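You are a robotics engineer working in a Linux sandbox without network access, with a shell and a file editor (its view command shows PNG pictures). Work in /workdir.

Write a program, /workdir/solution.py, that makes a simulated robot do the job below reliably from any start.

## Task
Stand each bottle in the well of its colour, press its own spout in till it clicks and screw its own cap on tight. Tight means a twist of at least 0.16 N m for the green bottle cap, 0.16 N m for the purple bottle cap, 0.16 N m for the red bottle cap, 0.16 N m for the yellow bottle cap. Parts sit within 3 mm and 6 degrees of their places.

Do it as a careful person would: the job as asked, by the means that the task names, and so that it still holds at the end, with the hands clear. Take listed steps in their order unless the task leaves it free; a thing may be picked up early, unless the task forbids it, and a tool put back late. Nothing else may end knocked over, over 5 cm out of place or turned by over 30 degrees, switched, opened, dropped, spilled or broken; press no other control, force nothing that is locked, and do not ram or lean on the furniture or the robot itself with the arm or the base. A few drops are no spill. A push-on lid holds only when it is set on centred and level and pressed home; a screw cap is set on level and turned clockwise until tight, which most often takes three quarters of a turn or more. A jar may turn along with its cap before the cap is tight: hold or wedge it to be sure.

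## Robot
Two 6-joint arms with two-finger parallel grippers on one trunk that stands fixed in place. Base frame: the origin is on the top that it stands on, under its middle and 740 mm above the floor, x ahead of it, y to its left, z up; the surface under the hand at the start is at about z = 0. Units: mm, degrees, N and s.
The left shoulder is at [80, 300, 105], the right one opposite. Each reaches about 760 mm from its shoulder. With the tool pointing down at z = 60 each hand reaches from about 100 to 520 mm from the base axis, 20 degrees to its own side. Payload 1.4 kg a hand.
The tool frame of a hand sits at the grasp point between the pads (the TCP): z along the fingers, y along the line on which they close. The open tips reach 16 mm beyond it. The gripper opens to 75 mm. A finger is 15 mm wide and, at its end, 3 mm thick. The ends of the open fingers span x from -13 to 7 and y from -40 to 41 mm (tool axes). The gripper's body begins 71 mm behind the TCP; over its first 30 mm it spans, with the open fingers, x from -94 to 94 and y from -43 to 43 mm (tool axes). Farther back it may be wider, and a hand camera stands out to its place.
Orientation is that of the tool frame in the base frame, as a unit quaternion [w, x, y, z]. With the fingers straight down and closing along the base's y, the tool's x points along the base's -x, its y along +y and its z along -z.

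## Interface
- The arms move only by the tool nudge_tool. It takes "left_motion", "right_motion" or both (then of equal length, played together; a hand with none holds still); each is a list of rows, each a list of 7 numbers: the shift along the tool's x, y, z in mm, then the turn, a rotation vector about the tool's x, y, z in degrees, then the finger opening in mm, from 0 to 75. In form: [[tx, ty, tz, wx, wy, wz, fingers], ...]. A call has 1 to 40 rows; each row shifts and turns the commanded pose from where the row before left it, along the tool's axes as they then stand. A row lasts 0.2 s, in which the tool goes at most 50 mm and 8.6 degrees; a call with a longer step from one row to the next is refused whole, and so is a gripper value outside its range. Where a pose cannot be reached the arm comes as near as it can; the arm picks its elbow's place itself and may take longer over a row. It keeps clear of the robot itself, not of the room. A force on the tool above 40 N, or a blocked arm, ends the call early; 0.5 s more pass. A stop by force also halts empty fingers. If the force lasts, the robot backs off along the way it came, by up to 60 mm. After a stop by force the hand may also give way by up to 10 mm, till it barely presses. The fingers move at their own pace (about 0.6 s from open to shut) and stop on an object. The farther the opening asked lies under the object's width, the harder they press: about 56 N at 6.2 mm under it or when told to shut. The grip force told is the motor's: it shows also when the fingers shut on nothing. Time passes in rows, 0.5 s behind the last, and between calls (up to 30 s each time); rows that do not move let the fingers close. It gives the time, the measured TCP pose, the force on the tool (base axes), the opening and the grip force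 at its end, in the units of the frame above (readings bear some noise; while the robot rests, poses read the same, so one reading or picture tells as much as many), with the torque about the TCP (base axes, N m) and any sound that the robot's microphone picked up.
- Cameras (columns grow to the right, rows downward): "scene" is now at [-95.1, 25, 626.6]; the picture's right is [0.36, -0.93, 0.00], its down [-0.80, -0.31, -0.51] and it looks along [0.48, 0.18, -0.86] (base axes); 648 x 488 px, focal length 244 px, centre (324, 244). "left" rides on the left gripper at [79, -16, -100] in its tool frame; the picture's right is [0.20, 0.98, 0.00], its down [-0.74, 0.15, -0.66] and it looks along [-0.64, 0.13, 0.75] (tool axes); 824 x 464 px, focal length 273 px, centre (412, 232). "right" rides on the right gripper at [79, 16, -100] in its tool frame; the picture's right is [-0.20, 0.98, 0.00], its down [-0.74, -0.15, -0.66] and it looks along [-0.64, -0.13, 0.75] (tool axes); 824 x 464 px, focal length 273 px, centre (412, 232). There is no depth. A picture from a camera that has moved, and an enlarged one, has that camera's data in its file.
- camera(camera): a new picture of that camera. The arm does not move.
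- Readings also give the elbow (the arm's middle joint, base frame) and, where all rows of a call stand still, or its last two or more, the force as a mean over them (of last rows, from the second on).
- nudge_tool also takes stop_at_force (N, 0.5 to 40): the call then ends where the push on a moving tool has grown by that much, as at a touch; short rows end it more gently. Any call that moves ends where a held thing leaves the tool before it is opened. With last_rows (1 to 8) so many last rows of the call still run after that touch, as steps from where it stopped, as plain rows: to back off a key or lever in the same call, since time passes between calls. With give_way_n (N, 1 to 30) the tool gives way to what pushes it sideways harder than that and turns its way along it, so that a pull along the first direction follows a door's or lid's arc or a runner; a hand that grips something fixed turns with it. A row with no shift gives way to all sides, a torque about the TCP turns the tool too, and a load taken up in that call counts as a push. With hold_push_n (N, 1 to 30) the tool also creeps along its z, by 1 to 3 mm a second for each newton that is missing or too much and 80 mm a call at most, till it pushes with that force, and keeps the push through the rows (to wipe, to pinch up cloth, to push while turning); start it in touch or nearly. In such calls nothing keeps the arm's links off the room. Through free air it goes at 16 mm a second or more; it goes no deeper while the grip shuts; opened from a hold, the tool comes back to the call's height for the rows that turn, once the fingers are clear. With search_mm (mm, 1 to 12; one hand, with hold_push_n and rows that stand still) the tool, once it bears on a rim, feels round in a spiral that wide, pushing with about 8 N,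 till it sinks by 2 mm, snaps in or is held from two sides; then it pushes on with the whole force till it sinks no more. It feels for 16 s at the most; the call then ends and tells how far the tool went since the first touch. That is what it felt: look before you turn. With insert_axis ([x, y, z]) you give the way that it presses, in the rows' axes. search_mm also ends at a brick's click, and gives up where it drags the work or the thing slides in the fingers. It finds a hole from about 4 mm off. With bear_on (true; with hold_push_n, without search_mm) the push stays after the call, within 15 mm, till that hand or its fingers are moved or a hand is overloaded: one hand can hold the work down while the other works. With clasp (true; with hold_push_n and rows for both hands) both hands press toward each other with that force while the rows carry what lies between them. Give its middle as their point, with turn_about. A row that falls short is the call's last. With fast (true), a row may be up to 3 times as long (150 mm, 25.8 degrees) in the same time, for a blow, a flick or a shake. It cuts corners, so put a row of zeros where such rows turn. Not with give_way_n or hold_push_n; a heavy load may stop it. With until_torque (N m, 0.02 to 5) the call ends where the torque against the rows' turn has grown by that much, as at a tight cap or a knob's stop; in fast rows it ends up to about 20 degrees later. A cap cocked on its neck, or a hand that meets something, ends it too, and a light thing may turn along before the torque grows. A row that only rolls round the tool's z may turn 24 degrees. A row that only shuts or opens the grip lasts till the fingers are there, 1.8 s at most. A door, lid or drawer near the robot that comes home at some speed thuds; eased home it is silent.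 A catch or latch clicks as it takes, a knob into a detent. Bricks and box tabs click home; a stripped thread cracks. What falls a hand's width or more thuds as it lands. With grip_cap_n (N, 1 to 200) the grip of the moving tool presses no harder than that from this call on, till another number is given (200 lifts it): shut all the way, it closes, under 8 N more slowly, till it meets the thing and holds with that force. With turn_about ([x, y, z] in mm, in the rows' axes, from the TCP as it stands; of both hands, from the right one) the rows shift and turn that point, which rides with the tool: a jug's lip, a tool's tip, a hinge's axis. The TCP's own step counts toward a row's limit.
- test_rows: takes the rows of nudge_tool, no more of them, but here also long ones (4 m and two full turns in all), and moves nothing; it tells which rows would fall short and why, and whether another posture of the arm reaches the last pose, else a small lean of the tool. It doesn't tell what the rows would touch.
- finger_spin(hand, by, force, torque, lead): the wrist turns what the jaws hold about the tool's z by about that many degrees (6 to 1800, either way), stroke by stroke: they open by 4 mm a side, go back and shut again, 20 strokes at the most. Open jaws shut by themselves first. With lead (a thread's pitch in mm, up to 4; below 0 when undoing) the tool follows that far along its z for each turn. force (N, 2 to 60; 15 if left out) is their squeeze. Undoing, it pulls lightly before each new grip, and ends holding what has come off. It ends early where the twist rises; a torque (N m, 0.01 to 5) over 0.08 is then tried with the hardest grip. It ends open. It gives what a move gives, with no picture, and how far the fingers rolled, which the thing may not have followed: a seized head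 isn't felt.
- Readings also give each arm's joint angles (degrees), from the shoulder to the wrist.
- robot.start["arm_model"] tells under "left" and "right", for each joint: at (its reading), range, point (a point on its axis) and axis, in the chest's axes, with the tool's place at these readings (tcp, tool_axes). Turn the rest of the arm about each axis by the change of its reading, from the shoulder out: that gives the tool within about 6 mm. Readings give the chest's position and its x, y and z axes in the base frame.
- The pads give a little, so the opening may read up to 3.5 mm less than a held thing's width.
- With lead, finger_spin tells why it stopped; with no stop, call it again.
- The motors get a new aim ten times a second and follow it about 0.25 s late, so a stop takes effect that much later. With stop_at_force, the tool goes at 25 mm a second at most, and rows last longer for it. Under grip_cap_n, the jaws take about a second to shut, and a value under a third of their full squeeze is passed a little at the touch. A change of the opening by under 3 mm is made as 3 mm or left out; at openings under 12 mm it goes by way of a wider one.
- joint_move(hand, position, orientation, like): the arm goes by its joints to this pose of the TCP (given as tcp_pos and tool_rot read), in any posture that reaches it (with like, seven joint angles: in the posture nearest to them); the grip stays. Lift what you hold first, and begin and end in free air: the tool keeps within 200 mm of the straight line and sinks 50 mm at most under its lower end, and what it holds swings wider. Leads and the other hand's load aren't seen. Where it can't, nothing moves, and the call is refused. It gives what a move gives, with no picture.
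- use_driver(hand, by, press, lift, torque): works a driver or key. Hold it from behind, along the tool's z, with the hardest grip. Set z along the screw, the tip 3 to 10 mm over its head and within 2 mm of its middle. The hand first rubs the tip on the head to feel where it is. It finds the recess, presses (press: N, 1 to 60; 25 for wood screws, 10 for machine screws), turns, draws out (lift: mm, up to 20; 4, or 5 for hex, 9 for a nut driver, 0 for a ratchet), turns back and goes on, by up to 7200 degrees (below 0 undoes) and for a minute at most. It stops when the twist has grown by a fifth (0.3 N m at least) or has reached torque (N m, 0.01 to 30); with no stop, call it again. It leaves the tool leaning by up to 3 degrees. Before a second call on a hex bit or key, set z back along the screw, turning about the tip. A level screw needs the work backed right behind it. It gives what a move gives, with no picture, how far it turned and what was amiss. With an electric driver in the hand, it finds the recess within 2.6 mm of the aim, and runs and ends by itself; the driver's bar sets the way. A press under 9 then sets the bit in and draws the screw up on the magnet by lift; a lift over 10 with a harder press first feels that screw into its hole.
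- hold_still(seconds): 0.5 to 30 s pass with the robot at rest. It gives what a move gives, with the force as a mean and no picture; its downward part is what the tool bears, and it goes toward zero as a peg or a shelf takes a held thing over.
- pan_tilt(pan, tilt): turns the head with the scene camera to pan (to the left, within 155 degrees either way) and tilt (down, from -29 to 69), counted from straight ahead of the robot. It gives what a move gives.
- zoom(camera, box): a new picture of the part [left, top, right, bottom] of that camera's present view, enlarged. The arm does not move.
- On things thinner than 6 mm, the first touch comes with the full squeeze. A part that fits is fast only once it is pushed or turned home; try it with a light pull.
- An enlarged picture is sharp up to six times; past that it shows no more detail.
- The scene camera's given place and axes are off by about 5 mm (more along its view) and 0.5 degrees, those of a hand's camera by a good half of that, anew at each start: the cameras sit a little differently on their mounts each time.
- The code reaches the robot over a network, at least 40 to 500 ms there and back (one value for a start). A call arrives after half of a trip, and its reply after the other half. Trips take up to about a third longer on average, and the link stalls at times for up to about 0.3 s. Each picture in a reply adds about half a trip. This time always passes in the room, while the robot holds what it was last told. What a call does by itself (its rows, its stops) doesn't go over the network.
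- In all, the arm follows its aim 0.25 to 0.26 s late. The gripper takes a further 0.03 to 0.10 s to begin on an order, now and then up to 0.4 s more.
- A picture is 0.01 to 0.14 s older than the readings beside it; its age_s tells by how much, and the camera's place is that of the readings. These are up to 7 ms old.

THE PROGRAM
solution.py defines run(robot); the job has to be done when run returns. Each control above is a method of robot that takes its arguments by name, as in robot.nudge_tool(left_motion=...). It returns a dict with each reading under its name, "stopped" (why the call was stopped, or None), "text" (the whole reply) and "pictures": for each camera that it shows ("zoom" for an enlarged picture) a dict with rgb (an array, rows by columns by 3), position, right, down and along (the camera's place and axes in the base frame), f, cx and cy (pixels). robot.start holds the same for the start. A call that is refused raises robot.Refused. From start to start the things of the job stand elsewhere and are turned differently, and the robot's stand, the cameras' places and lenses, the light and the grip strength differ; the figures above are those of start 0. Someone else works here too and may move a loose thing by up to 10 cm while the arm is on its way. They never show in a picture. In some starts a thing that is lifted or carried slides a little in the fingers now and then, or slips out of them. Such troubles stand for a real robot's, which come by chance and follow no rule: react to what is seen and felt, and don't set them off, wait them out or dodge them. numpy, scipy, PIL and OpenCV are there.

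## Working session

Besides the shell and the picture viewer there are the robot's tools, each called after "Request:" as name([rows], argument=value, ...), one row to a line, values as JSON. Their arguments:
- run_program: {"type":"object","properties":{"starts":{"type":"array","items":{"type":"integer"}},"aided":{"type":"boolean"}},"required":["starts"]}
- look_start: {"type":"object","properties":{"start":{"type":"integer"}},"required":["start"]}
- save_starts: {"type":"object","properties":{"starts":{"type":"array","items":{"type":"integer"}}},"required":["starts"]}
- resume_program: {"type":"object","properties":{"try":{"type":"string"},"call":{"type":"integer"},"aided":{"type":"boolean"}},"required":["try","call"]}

Start 0 reads:
time: 0.0
left_tcp_pos: [397.9, 296.9, 121.8]
left_tool_rot: [-0.01, 0.001, 1.0, -0.002]
left_force: [0.9, -0.2, 0.0]
left_moment: [0.02, -0.02, 0.02]
left_grip_width: 75.0
left_finger_force: 0.0
left_joint angles: [0.4, 25.8, 0.0, 73.8, 81.5, 89.8, 0.3]
left_elbow: [195.0, 299.1, 342.9]
right_tcp_pos: [306.0, -297.2, 125.1]
right_tool_rot: [-0.012, -0.001, 1.0, 0.002]
right_force: [0.1, -0.2, 0.3]
right_moment: [-0.02, -0.01, -0.03]
right_grip_width: 75.0
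right_finger_force: 0.0
right_joint angles: [0.4, 5.1, 0.0, 99.4, 76.8, 89.8, 0.4]
right_elbow: [104.0, -299.9, 367.8]
chest position: [0.1, -0.2, 104.9]
chest axes: [[1.0, 0.0, 0.0], [0.0, 1.0, 0.0], [0.0, 0.0, 1.0]]
head pan, tilt: [21.1, 59.1]
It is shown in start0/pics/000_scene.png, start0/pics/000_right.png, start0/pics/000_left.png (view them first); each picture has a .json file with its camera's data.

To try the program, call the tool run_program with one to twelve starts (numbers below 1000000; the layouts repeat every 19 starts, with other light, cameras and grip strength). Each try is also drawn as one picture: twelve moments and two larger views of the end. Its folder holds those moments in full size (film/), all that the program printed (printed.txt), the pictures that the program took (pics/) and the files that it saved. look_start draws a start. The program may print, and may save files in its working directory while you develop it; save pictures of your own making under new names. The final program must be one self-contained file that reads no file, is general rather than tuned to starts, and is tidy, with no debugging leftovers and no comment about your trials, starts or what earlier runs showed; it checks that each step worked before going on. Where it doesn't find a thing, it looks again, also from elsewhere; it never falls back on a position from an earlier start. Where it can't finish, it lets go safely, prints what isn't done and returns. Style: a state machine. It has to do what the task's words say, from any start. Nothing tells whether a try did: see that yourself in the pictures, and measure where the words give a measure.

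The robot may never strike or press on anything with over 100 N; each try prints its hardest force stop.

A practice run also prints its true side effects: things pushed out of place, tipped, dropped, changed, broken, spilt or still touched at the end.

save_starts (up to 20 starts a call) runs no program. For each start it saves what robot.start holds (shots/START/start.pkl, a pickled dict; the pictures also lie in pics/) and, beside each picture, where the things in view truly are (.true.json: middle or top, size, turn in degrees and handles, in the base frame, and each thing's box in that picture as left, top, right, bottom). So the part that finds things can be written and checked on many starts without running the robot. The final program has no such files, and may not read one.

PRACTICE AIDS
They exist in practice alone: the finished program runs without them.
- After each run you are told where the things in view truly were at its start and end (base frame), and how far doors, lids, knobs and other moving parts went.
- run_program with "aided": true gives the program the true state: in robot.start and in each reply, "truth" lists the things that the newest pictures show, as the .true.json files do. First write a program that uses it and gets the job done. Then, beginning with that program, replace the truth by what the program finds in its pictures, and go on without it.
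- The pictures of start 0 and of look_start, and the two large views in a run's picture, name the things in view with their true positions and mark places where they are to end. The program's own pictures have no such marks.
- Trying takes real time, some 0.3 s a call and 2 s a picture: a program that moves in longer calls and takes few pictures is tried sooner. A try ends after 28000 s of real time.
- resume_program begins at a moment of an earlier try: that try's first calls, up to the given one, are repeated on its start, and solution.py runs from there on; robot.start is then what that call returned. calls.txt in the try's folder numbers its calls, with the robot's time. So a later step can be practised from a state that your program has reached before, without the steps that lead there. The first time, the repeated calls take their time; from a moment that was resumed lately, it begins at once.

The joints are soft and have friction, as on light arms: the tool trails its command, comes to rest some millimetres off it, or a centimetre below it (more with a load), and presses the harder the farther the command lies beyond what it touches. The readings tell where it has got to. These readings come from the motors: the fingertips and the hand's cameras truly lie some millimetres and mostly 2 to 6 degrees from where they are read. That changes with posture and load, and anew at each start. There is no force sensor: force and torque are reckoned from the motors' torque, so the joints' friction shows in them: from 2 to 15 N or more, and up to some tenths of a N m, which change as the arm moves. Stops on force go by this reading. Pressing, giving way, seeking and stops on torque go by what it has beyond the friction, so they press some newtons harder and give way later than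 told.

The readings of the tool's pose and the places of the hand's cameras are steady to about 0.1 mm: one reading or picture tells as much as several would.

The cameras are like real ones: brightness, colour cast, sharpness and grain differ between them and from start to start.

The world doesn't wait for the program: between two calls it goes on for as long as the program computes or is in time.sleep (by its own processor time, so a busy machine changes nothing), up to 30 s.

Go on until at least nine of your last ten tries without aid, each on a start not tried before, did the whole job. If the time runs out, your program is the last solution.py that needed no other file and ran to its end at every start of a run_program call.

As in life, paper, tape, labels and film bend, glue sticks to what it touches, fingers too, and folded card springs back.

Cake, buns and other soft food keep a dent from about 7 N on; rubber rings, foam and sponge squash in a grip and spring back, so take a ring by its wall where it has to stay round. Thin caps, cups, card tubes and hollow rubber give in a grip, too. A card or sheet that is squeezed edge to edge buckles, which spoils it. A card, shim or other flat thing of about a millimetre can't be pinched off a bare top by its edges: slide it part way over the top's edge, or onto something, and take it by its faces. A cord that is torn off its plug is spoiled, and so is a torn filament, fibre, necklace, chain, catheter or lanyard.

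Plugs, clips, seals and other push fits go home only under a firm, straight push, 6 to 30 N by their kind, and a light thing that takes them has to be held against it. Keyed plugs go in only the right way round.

```bash
cd /workdir; ls -laR . | head -50; nproc; python3 --version; free -g
```

```text
.:
total 16
drwxr-xr-x  4 agent agent 4096 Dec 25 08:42 .
drwxr-xr-x 22 root  root  4096 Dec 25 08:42 ..
drwxr-xr-x  2 agent agent 4096 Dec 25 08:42 pics
drwxr-xr-x  3 agent agent 4096 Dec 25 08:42 start0

./pics:
total 8
drwxr-xr-x 2 agent agent 4096 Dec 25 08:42 .
drwxr-xr-x 4 agent agent 4096 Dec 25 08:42 ..

./start0:
total 12
drwxr-xr-x 3 agent agent 4096 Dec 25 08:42 .
drwxr-xr-x 4 agent agent 4096 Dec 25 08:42 ..
drwxr-xr-x 2 agent agent 4096 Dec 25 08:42 pics

./start0/pics:
total 1492
drwxr-xr-x 2 agent agent   4096 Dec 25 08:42 .
drwxr-xr-x 3 agent agent   4096 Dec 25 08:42 ..
-rw-r--r-- 1 agent agent    190 Jan  1  1970 000_left.json
-rw-r--r-- 1 agent agent 484082 Jan  1  1970 000_left.png
-rw-r--r-- 1 agent agent    194 Jan  1  1970 000_right.json
-rw-r--r-- 1 agent agent 539307 Jan  1  1970 000_right.png
-rw-r--r-- 1 agent agent    194 Jan  1  1970 000_scene.json
-rw-r--r-- 1 agent agent 476384 Jan  1  1970 000_scene.png
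2
Python 3.13.15
               total        used        free      shared  buff/cache   available
Mem:               3           0           3           0           0           3
Swap:              0           0           0
```

View /workdir/start0/pics/000_scene.png

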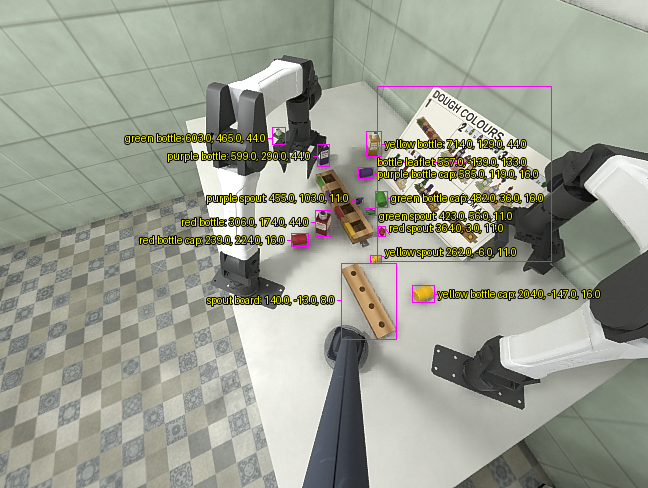

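View /workdir/start0/pics/000_right.png

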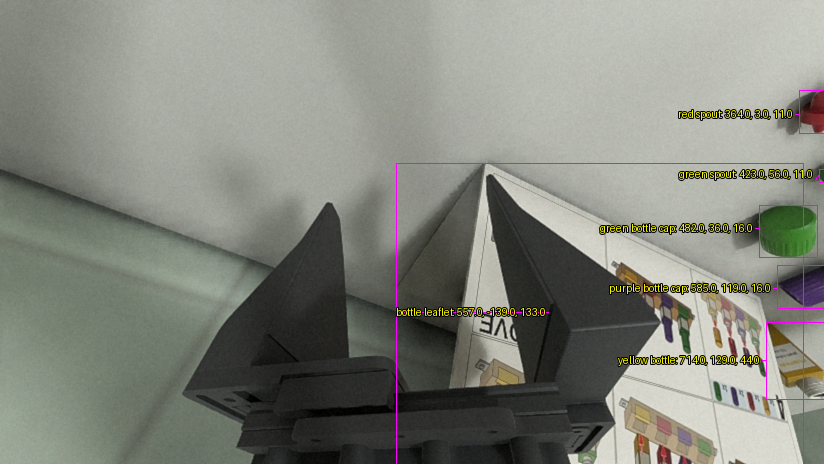

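View /workdir/start0/pics/000_left.png

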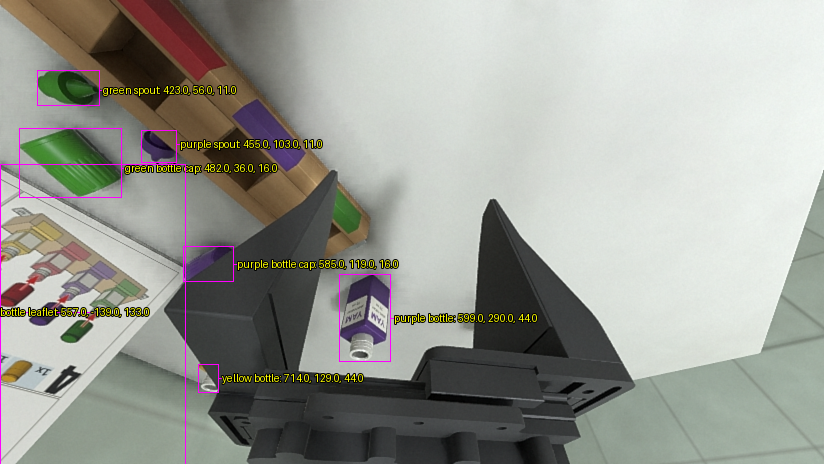

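Request:
save_starts(starts=[0,1,2,3,4,5,6,7,8,9,10,11,12,13,14,15,16,17,18])

```text
shots/0: start.pkl, pics/000_scene.true.json, pics/000_right.true.json, pics/000_left.true.json
shots/1: start.pkl, pics/000_scene.true.json, pics/000_right.true.json, pics/000_left.true.json
shots/2: start.pkl, pics/000_scene.true.json, pics/000_right.true.json, pics/000_left.true.json
shots/3: start.pkl, pics/000_scene.true.json, pics/000_right.true.json, pics/000_left.true.json
shots/4: start.pkl, pics/000_scene.true.json, pics/000_right.true.json, pics/000_left.true.json
shots/5: start.pkl, pics/000_scene.true.json, pics/000_right.true.json, pics/000_left.true.json
shots/6: start.pkl, pics/000_scene.true.json, pics/000_right.true.json, pics/000_left.true.json
shots/7: start.pkl, pics/000_scene.true.json, pics/000_right.true.json, pics/000_left.true.json
shots/8: start.pkl, pics/000_scene.true.json, pics/000_right.true.json, pics/000_left.true.json
shots/9: start.pkl, pics/000_scene.true.json, pics/000_right.true.json, pics/000_left.true.json
shots/10: start.pkl, pics/000_scene.true.json, pics/000_right.true.json, pics/000_left.true.json
shots/11: start.pkl, pics/000_scene.true.json, pics/000_right.true.json, pics/000_left.true.json
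shots/12: start.pkl, pics/000_scene.true.json, pics/000_right.true.json, pics/000_left.true.json
shots/13: start.pkl, pics/000_scene.true.json, pics/000_right.true.json, pics/000_left.true.json
shots/14: start.pkl, pics/000_scene.true.json, pics/000_right.true.json, pics/000_left.true.json
shots/15: start.pkl, pics/000_scene.true.json, pics/000_right.true.json, pics/000_left.true.json
shots/16: start.pkl, pics/000_scene.true.json, pics/000_right.true.json, pics/000_left.true.json
shots/17: start.pkl, pics/000_scene.true.json, pics/000_right.true.json, pics/000_left.true.json
shots/18: start.pkl, pics/000_scene.true.json, pics/000_right.true.json, pics/000_left.true.json
```

Request:
look_start(start=1)

```text
time: 0.0
left_tcp_pos: [397.0, 296.9, 110.2]
left_tool_rot: [-0.012, 0.0, 1.0, -0.002]
left_force: [0.2, -0.2, -0.6]
left_moment: [0.0, 0.0, 0.0]
left_grip_width: 74.9
left_finger_force: 0.1
left_joint angles: [0.4, 25.7, 0.0, 76.6, 79.0, 89.8, 0.4]
left_elbow: [195.1, 298.9, 343.1]
right_tcp_pos: [398.5, -297.0, 119.1]
right_tool_rot: [-0.013, 0.0, 1.0, 0.002]
right_force: [-0.1, -0.5, -0.6]
right_moment: [-0.03, -0.02, -0.01]
right_grip_width: 74.9
right_finger_force: 0.1
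right_joint angles: [0.4, 26.4, 0.0, 73.6, 81.5, 89.8, 0.3]
right_elbow: [197.0, -299.0, 342.1]
chest position: [0.1, 0.0, 104.9]
chest axes: [[1.0, 0.0, 0.0], [0.0, 1.0, 0.0], [0.0, 0.0, 1.0]]
head pan, tilt: [9.2, 55.6]
pictures: runs/002_start1/pics/000_scene.png, runs/002_start1/pics/000_right.png, runs/002_start1/pics/000_left.png
```

```bash
cd /workdir; cat shots/0/pics/000_scene.true.json; echo; cat shots/0/pics/000_scene.json; ls shots/0 shots/0/pics; python3 -c "
import pickle
d=pickle.load(open('shots/0/start.pkl','rb'))
for k,v in d.items():
    if k!='pictures': print(k, repr(v))
print({k:{a:(b if a!='rgb' else b.shape) for a,b in v.items()} for k,v in d['pictures'].items()})
"; pip list 2>/dev/null
```

```text
{"time_s": 0.0, "things": [{"name": "green bottle", "centre": [603.0, 465.0, 44.0], "size": [36.0, 36.0, 88.0], "yaw": 75.0, "tilt": 0, "foot_top_z": [0.0, 88.0], "box": [272, 127, 285, 144]}, {"name": "purple bottle", "centre": [599.0, 290.0, 44.0], "size": [36.0, 36.0, 88.0], "yaw": -133.0, "tilt": 0, "foot_top_z": [0.0, 88.0], "box": [317, 144, 329, 166]}, {"name": "red bottle", "centre": [306.0, 174.0, 44.0], "size": [36.0, 36.0, 88.0], "yaw": 180.0, "tilt": 0, "foot_top_z": [0.0, 88.0], "box": [315, 210, 331, 236]}, {"name": "yellow bottle", "centre": [714.0, 129.0, 44.0], "size": [36.0, 36.0, 88.0], "yaw": -63.0, "tilt": 0, "foot_top_z": [0.0, 88.0], "box": [366, 131, 381, 156]}, {"name": "green spout", "centre": [423.0, 56.0, 11.0], "size": [21.0, 21.0, 32.0], "yaw": -80.0, "tilt": 90, "foot_top_z": [0.0, 21.0], "box": [365, 208, 375, 215]}, {"name": "green bottle cap", "centre": [482.0, 36.0, 16.0], "size": [32.0, 32.0, 44.0], "yaw": 28.0, "tilt": 90, "foot_top_z": [0.0, 32.0], "box": [375, 191, 387, 207]}, {"name": "purple spout", "centre":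 [455.0, 103.0, 11.0], "size": [21.0, 21.0, 32.0], "yaw": 150.0, "tilt": 90, "foot_top_z": [0.0, 21.0], "box": [355, 197, 363, 205]}, {"name": "purple bottle cap", "centre": [585.0, 119.0, 16.0], "size": [32.0, 32.0, 44.0], "yaw": -50.0, "tilt": 90, "foot_top_z": [0.0, 32.0], "box": [358, 167, 373, 178]}, {"name": "red spout", "centre": [364.0, 3.0, 11.0], "size": [21.0, 21.0, 32.0], "yaw": -162.0, "tilt": 90, "foot_top_z": [0.0, 21.0], "box": [378, 226, 385, 236]}, {"name": "red bottle cap", "centre": [239.0, 224.0, 16.0], "size": [32.0, 32.0, 44.0], "yaw": 122.0, "tilt": 90, "foot_top_z": [0.0, 32.0], "box": [291, 233, 308, 246]}, {"name": "yellow spout", "centre": [262.0, -6.0, 11.0], "size": [21.0, 21.0, 32.0], "yaw": 135.0, "tilt": 90, "foot_top_z": [0.0, 21.0], "box": [370, 255, 381, 263]}, {"name": "yellow bottle cap", "centre": [204.0, -147.0, 16.0], "size": [32.0, 32.0, 44.0], "yaw": -46.0, "tilt": 90, "foot_top_z": [0.0, 32.0], "box": [412, 285, 434, 302]}, {"name": "bottle leaflet", "centre": [557.0, -139.0, 133.0], "size": [420.0, 193.0, 265.0], "yaw": -129.0, "tilt": 0, "foot_top_z": [0.0, 265.0], "box": [377, 86, 551, 261]}, {"name": "spout board", "centre": [140.0, -13.0, 8.0], "size": [200.0, 50.0, 15.0], "yaw": -135.0, "tilt": 0, "foot_top_z": [0.0, 15.0], "box": [341, 263, 396, 339]}]}
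{"position": [-95.1, 25.0, 626.6], "right": [0.3593, -0.9332, 0.0], "down": [-0.8004, -0.3081, -0.5142], "along": [0.4798, 0.1847, -0.8577], "f": 243.8, "cx": 324.0, "cy": 244.0, "age_s": 0.086}shots/0:
pics
start.pkl

shots/0/pics:
000_left.json
000_left.png
000_left.true.json
000_right.json
000_right.png
000_right.true.json
000_scene.json
000_scene.png
000_scene.true.json
stopped None
text 'time: 0.0\nleft_tcp_pos: [397.9, 296.9, 121.8]\nleft_tool_rot: [-0.01, 0.001, 1.0, -0.002]\nleft_force: [0.9, -0.2, 0.0]\nleft_moment: [0.02, -0.02, 0.02]\nleft_grip_width: 75.0\nleft_finger_force: 0.0\nleft_joint angles: [0.4, 25.8, 0.0, 73.8, 81.5, 89.8, 0.3]\nleft_elbow: [195.0, 299.1, 342.9]\nright_tcp_pos: [306.0, -297.2, 125.1]\nright_tool_rot: [-0.012, -0.001, 1.0, 0.002]\nright_force: [0.1, -0.2, 0.3]\nright_moment: [-0.02, -0.01, -0.03]\nright_grip_width: 75.0\nright_finger_force: 0.0\nright_joint angles: [0.4, 5.1, 0.0, 99.4, 76.8, 89.8, 0.4]\nright_elbow: [104.0, -299.9, 367.8]\nchest position: [0.1, -0.2, 104.9]\nchest axes: [[1.0, 0.0, 0.0], [0.0, 1.0, 0.0], [0.0, 0.0, 1.0]]\nhead pan, tilt: [21.1, 59.1]'
time 0.0
left_tcp_pos [397.9, 296.9, 121.8]
left_tool_rot [-0.01, 0.001, 1.0, -0.002]
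left_force [0.9, -0.2, 0.0]
left_moment [0.02, -0.02, 0.02]
left_grip_width 75.0
left_finger_force 0.0
left_joint angles [0.4, 25.8, 0.0, 73.8, 81.5, 89.8, 0.3]
left_elbow [195.0, 299.1, 342.9]
right_tcp_pos [306.0, -297.2, 125.1]
right_tool_rot [-0.012, -0.001, 1.0, 0.002]
right_force [0.1, -0.2, 0.3]
right_moment [-0.02, -0.01, -0.03]
right_grip_width 75.0
right_finger_force 0.0
right_joint angles [0.4, 5.1, 0.0, 99.4, 76.8, 89.8, 0.4]
right_elbow [104.0, -299.9, 367.8]
chest position [0.1, -0.2, 104.9]
chest axes [[1.0, 0.0, 0.0], [0.0, 1.0, 0.0], [0.0, 0.0, 1.0]]
head pan, tilt [21.1, 59.1]
arm_model {'left': {'at': [0.37, 25.8, 0.0, 73.78, 81.51, 89.78, 0.31], 'range': [[-148.0, 173.0], [-88.0, 118.0], [0.0, 0.0], [2.0, 175.0], [-88.0, 88.0], [2.0, 178.0], [-118.0, 118.0]], 'point': [[60.0, 300.0, -40.9], [80.0, 299.8, 0.0], [80.0, 299.8, 0.0], [194.9, 299.1, 237.7], [446.5, 297.5, 256.1], [484.6, 297.3, 181.3], [444.4, 297.4, 146.8]], 'axis': [[0.0, 0.0, -1.0], [0.0064, 1.0, 0.0], [0.0, 0.0, 0.0], [0.0064, 1.0, 0.0], [0.0064, 1.0, 0.0], [0.9998, -0.0064, -0.0191], [0.0191, 0.0037, 0.9998]], 'slides': [False, False, False, False, False, False, False], 'tcp': [397.9, 296.9, 16.7], 'tool_axes': [[-0.9998, 0.001, 0.0191], [0.001, 1.0, -0.0037], [-0.0191, -0.0037, -0.9998]]}, 'right': {'at': [0.44, 5.14, 0.0, 99.42, 76.82, 89.79, 0.37], 'range': [[-148.0, 173.0], [-88.0, 118.0], [0.0, 0.0], [2.0, 175.0], [-88.0, 88.0], [2.0, 178.0], [-118.0, 118.0]], 'point': [[60.0, -300.0, -40.9], [80.0, -299.8, 0.0], [80.0, -299.8, 0.0], [103.7, -299.6, 263.0], [355.9, -297.7, 259.4], [393.6, -297.4, 184.5], [353.2, -297.6, 150.2]], 'axis': [[0.0, 0.0, 1.0], [-0.0078, 1.0, 0.0], [0.0, 0.0, 0.0], [-0.0078, 1.0, 0.0], [-0.0078, 1.0, 0.0], [-0.9997, -0.0078, 0.0242], [-0.0242, 0.0034, -0.9997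]], 'slides': [False, False, False, False, False, False, False], 'tcp': [306.1, -297.2, 20.3], 'tool_axes': [[-0.9997, -0.0014, 0.0242], [-0.0013, 1.0, 0.0035], [-0.0242, 0.0034, -0.9997]]}}
{'scene': {'position': array([-95.1,  25. , 626.6]), 'right': array([ 0.3593, -0.9332,  0.    ]), 'down': array([-0.8004, -0.3081, -0.5142]), 'along': array([ 0.4798,  0.1847, -0.8577]), 'f': 243.8, 'cx': 324.0, 'cy': 244.0, 'age_s': 0.086, 'rgb': (488, 648, 3)}, 'right': {'position': array([ 230.4, -281.3,  227.7]), 'right': array([ 0.2015,  0.9795, -0.0014]), 'down': array([ 0.7544, -0.1542,  0.638 ]), 'along': array([ 0.6247, -0.1296, -0.77  ]), 'f': 273.0, 'cx': 412.0, 'cy': 232.0, 'age_s': 0.09, 'rgb': (464, 824, 3)}, 'left': {'position': array([321. , 281.1, 222.7]), 'right': array([-0.202 ,  0.9794,  0.    ]), 'down': array([0.7509, 0.1549, 0.642 ]), 'along': array([ 0.6288,  0.1298, -0.7667]), 'f': 273.0, 'cx': 412.0, 'cy': 232.0, 'age_s': 0.111, 'rgb': (464, 824, 3)}}
```

View /workdir/runs/002_start1/pics/000_scene.png

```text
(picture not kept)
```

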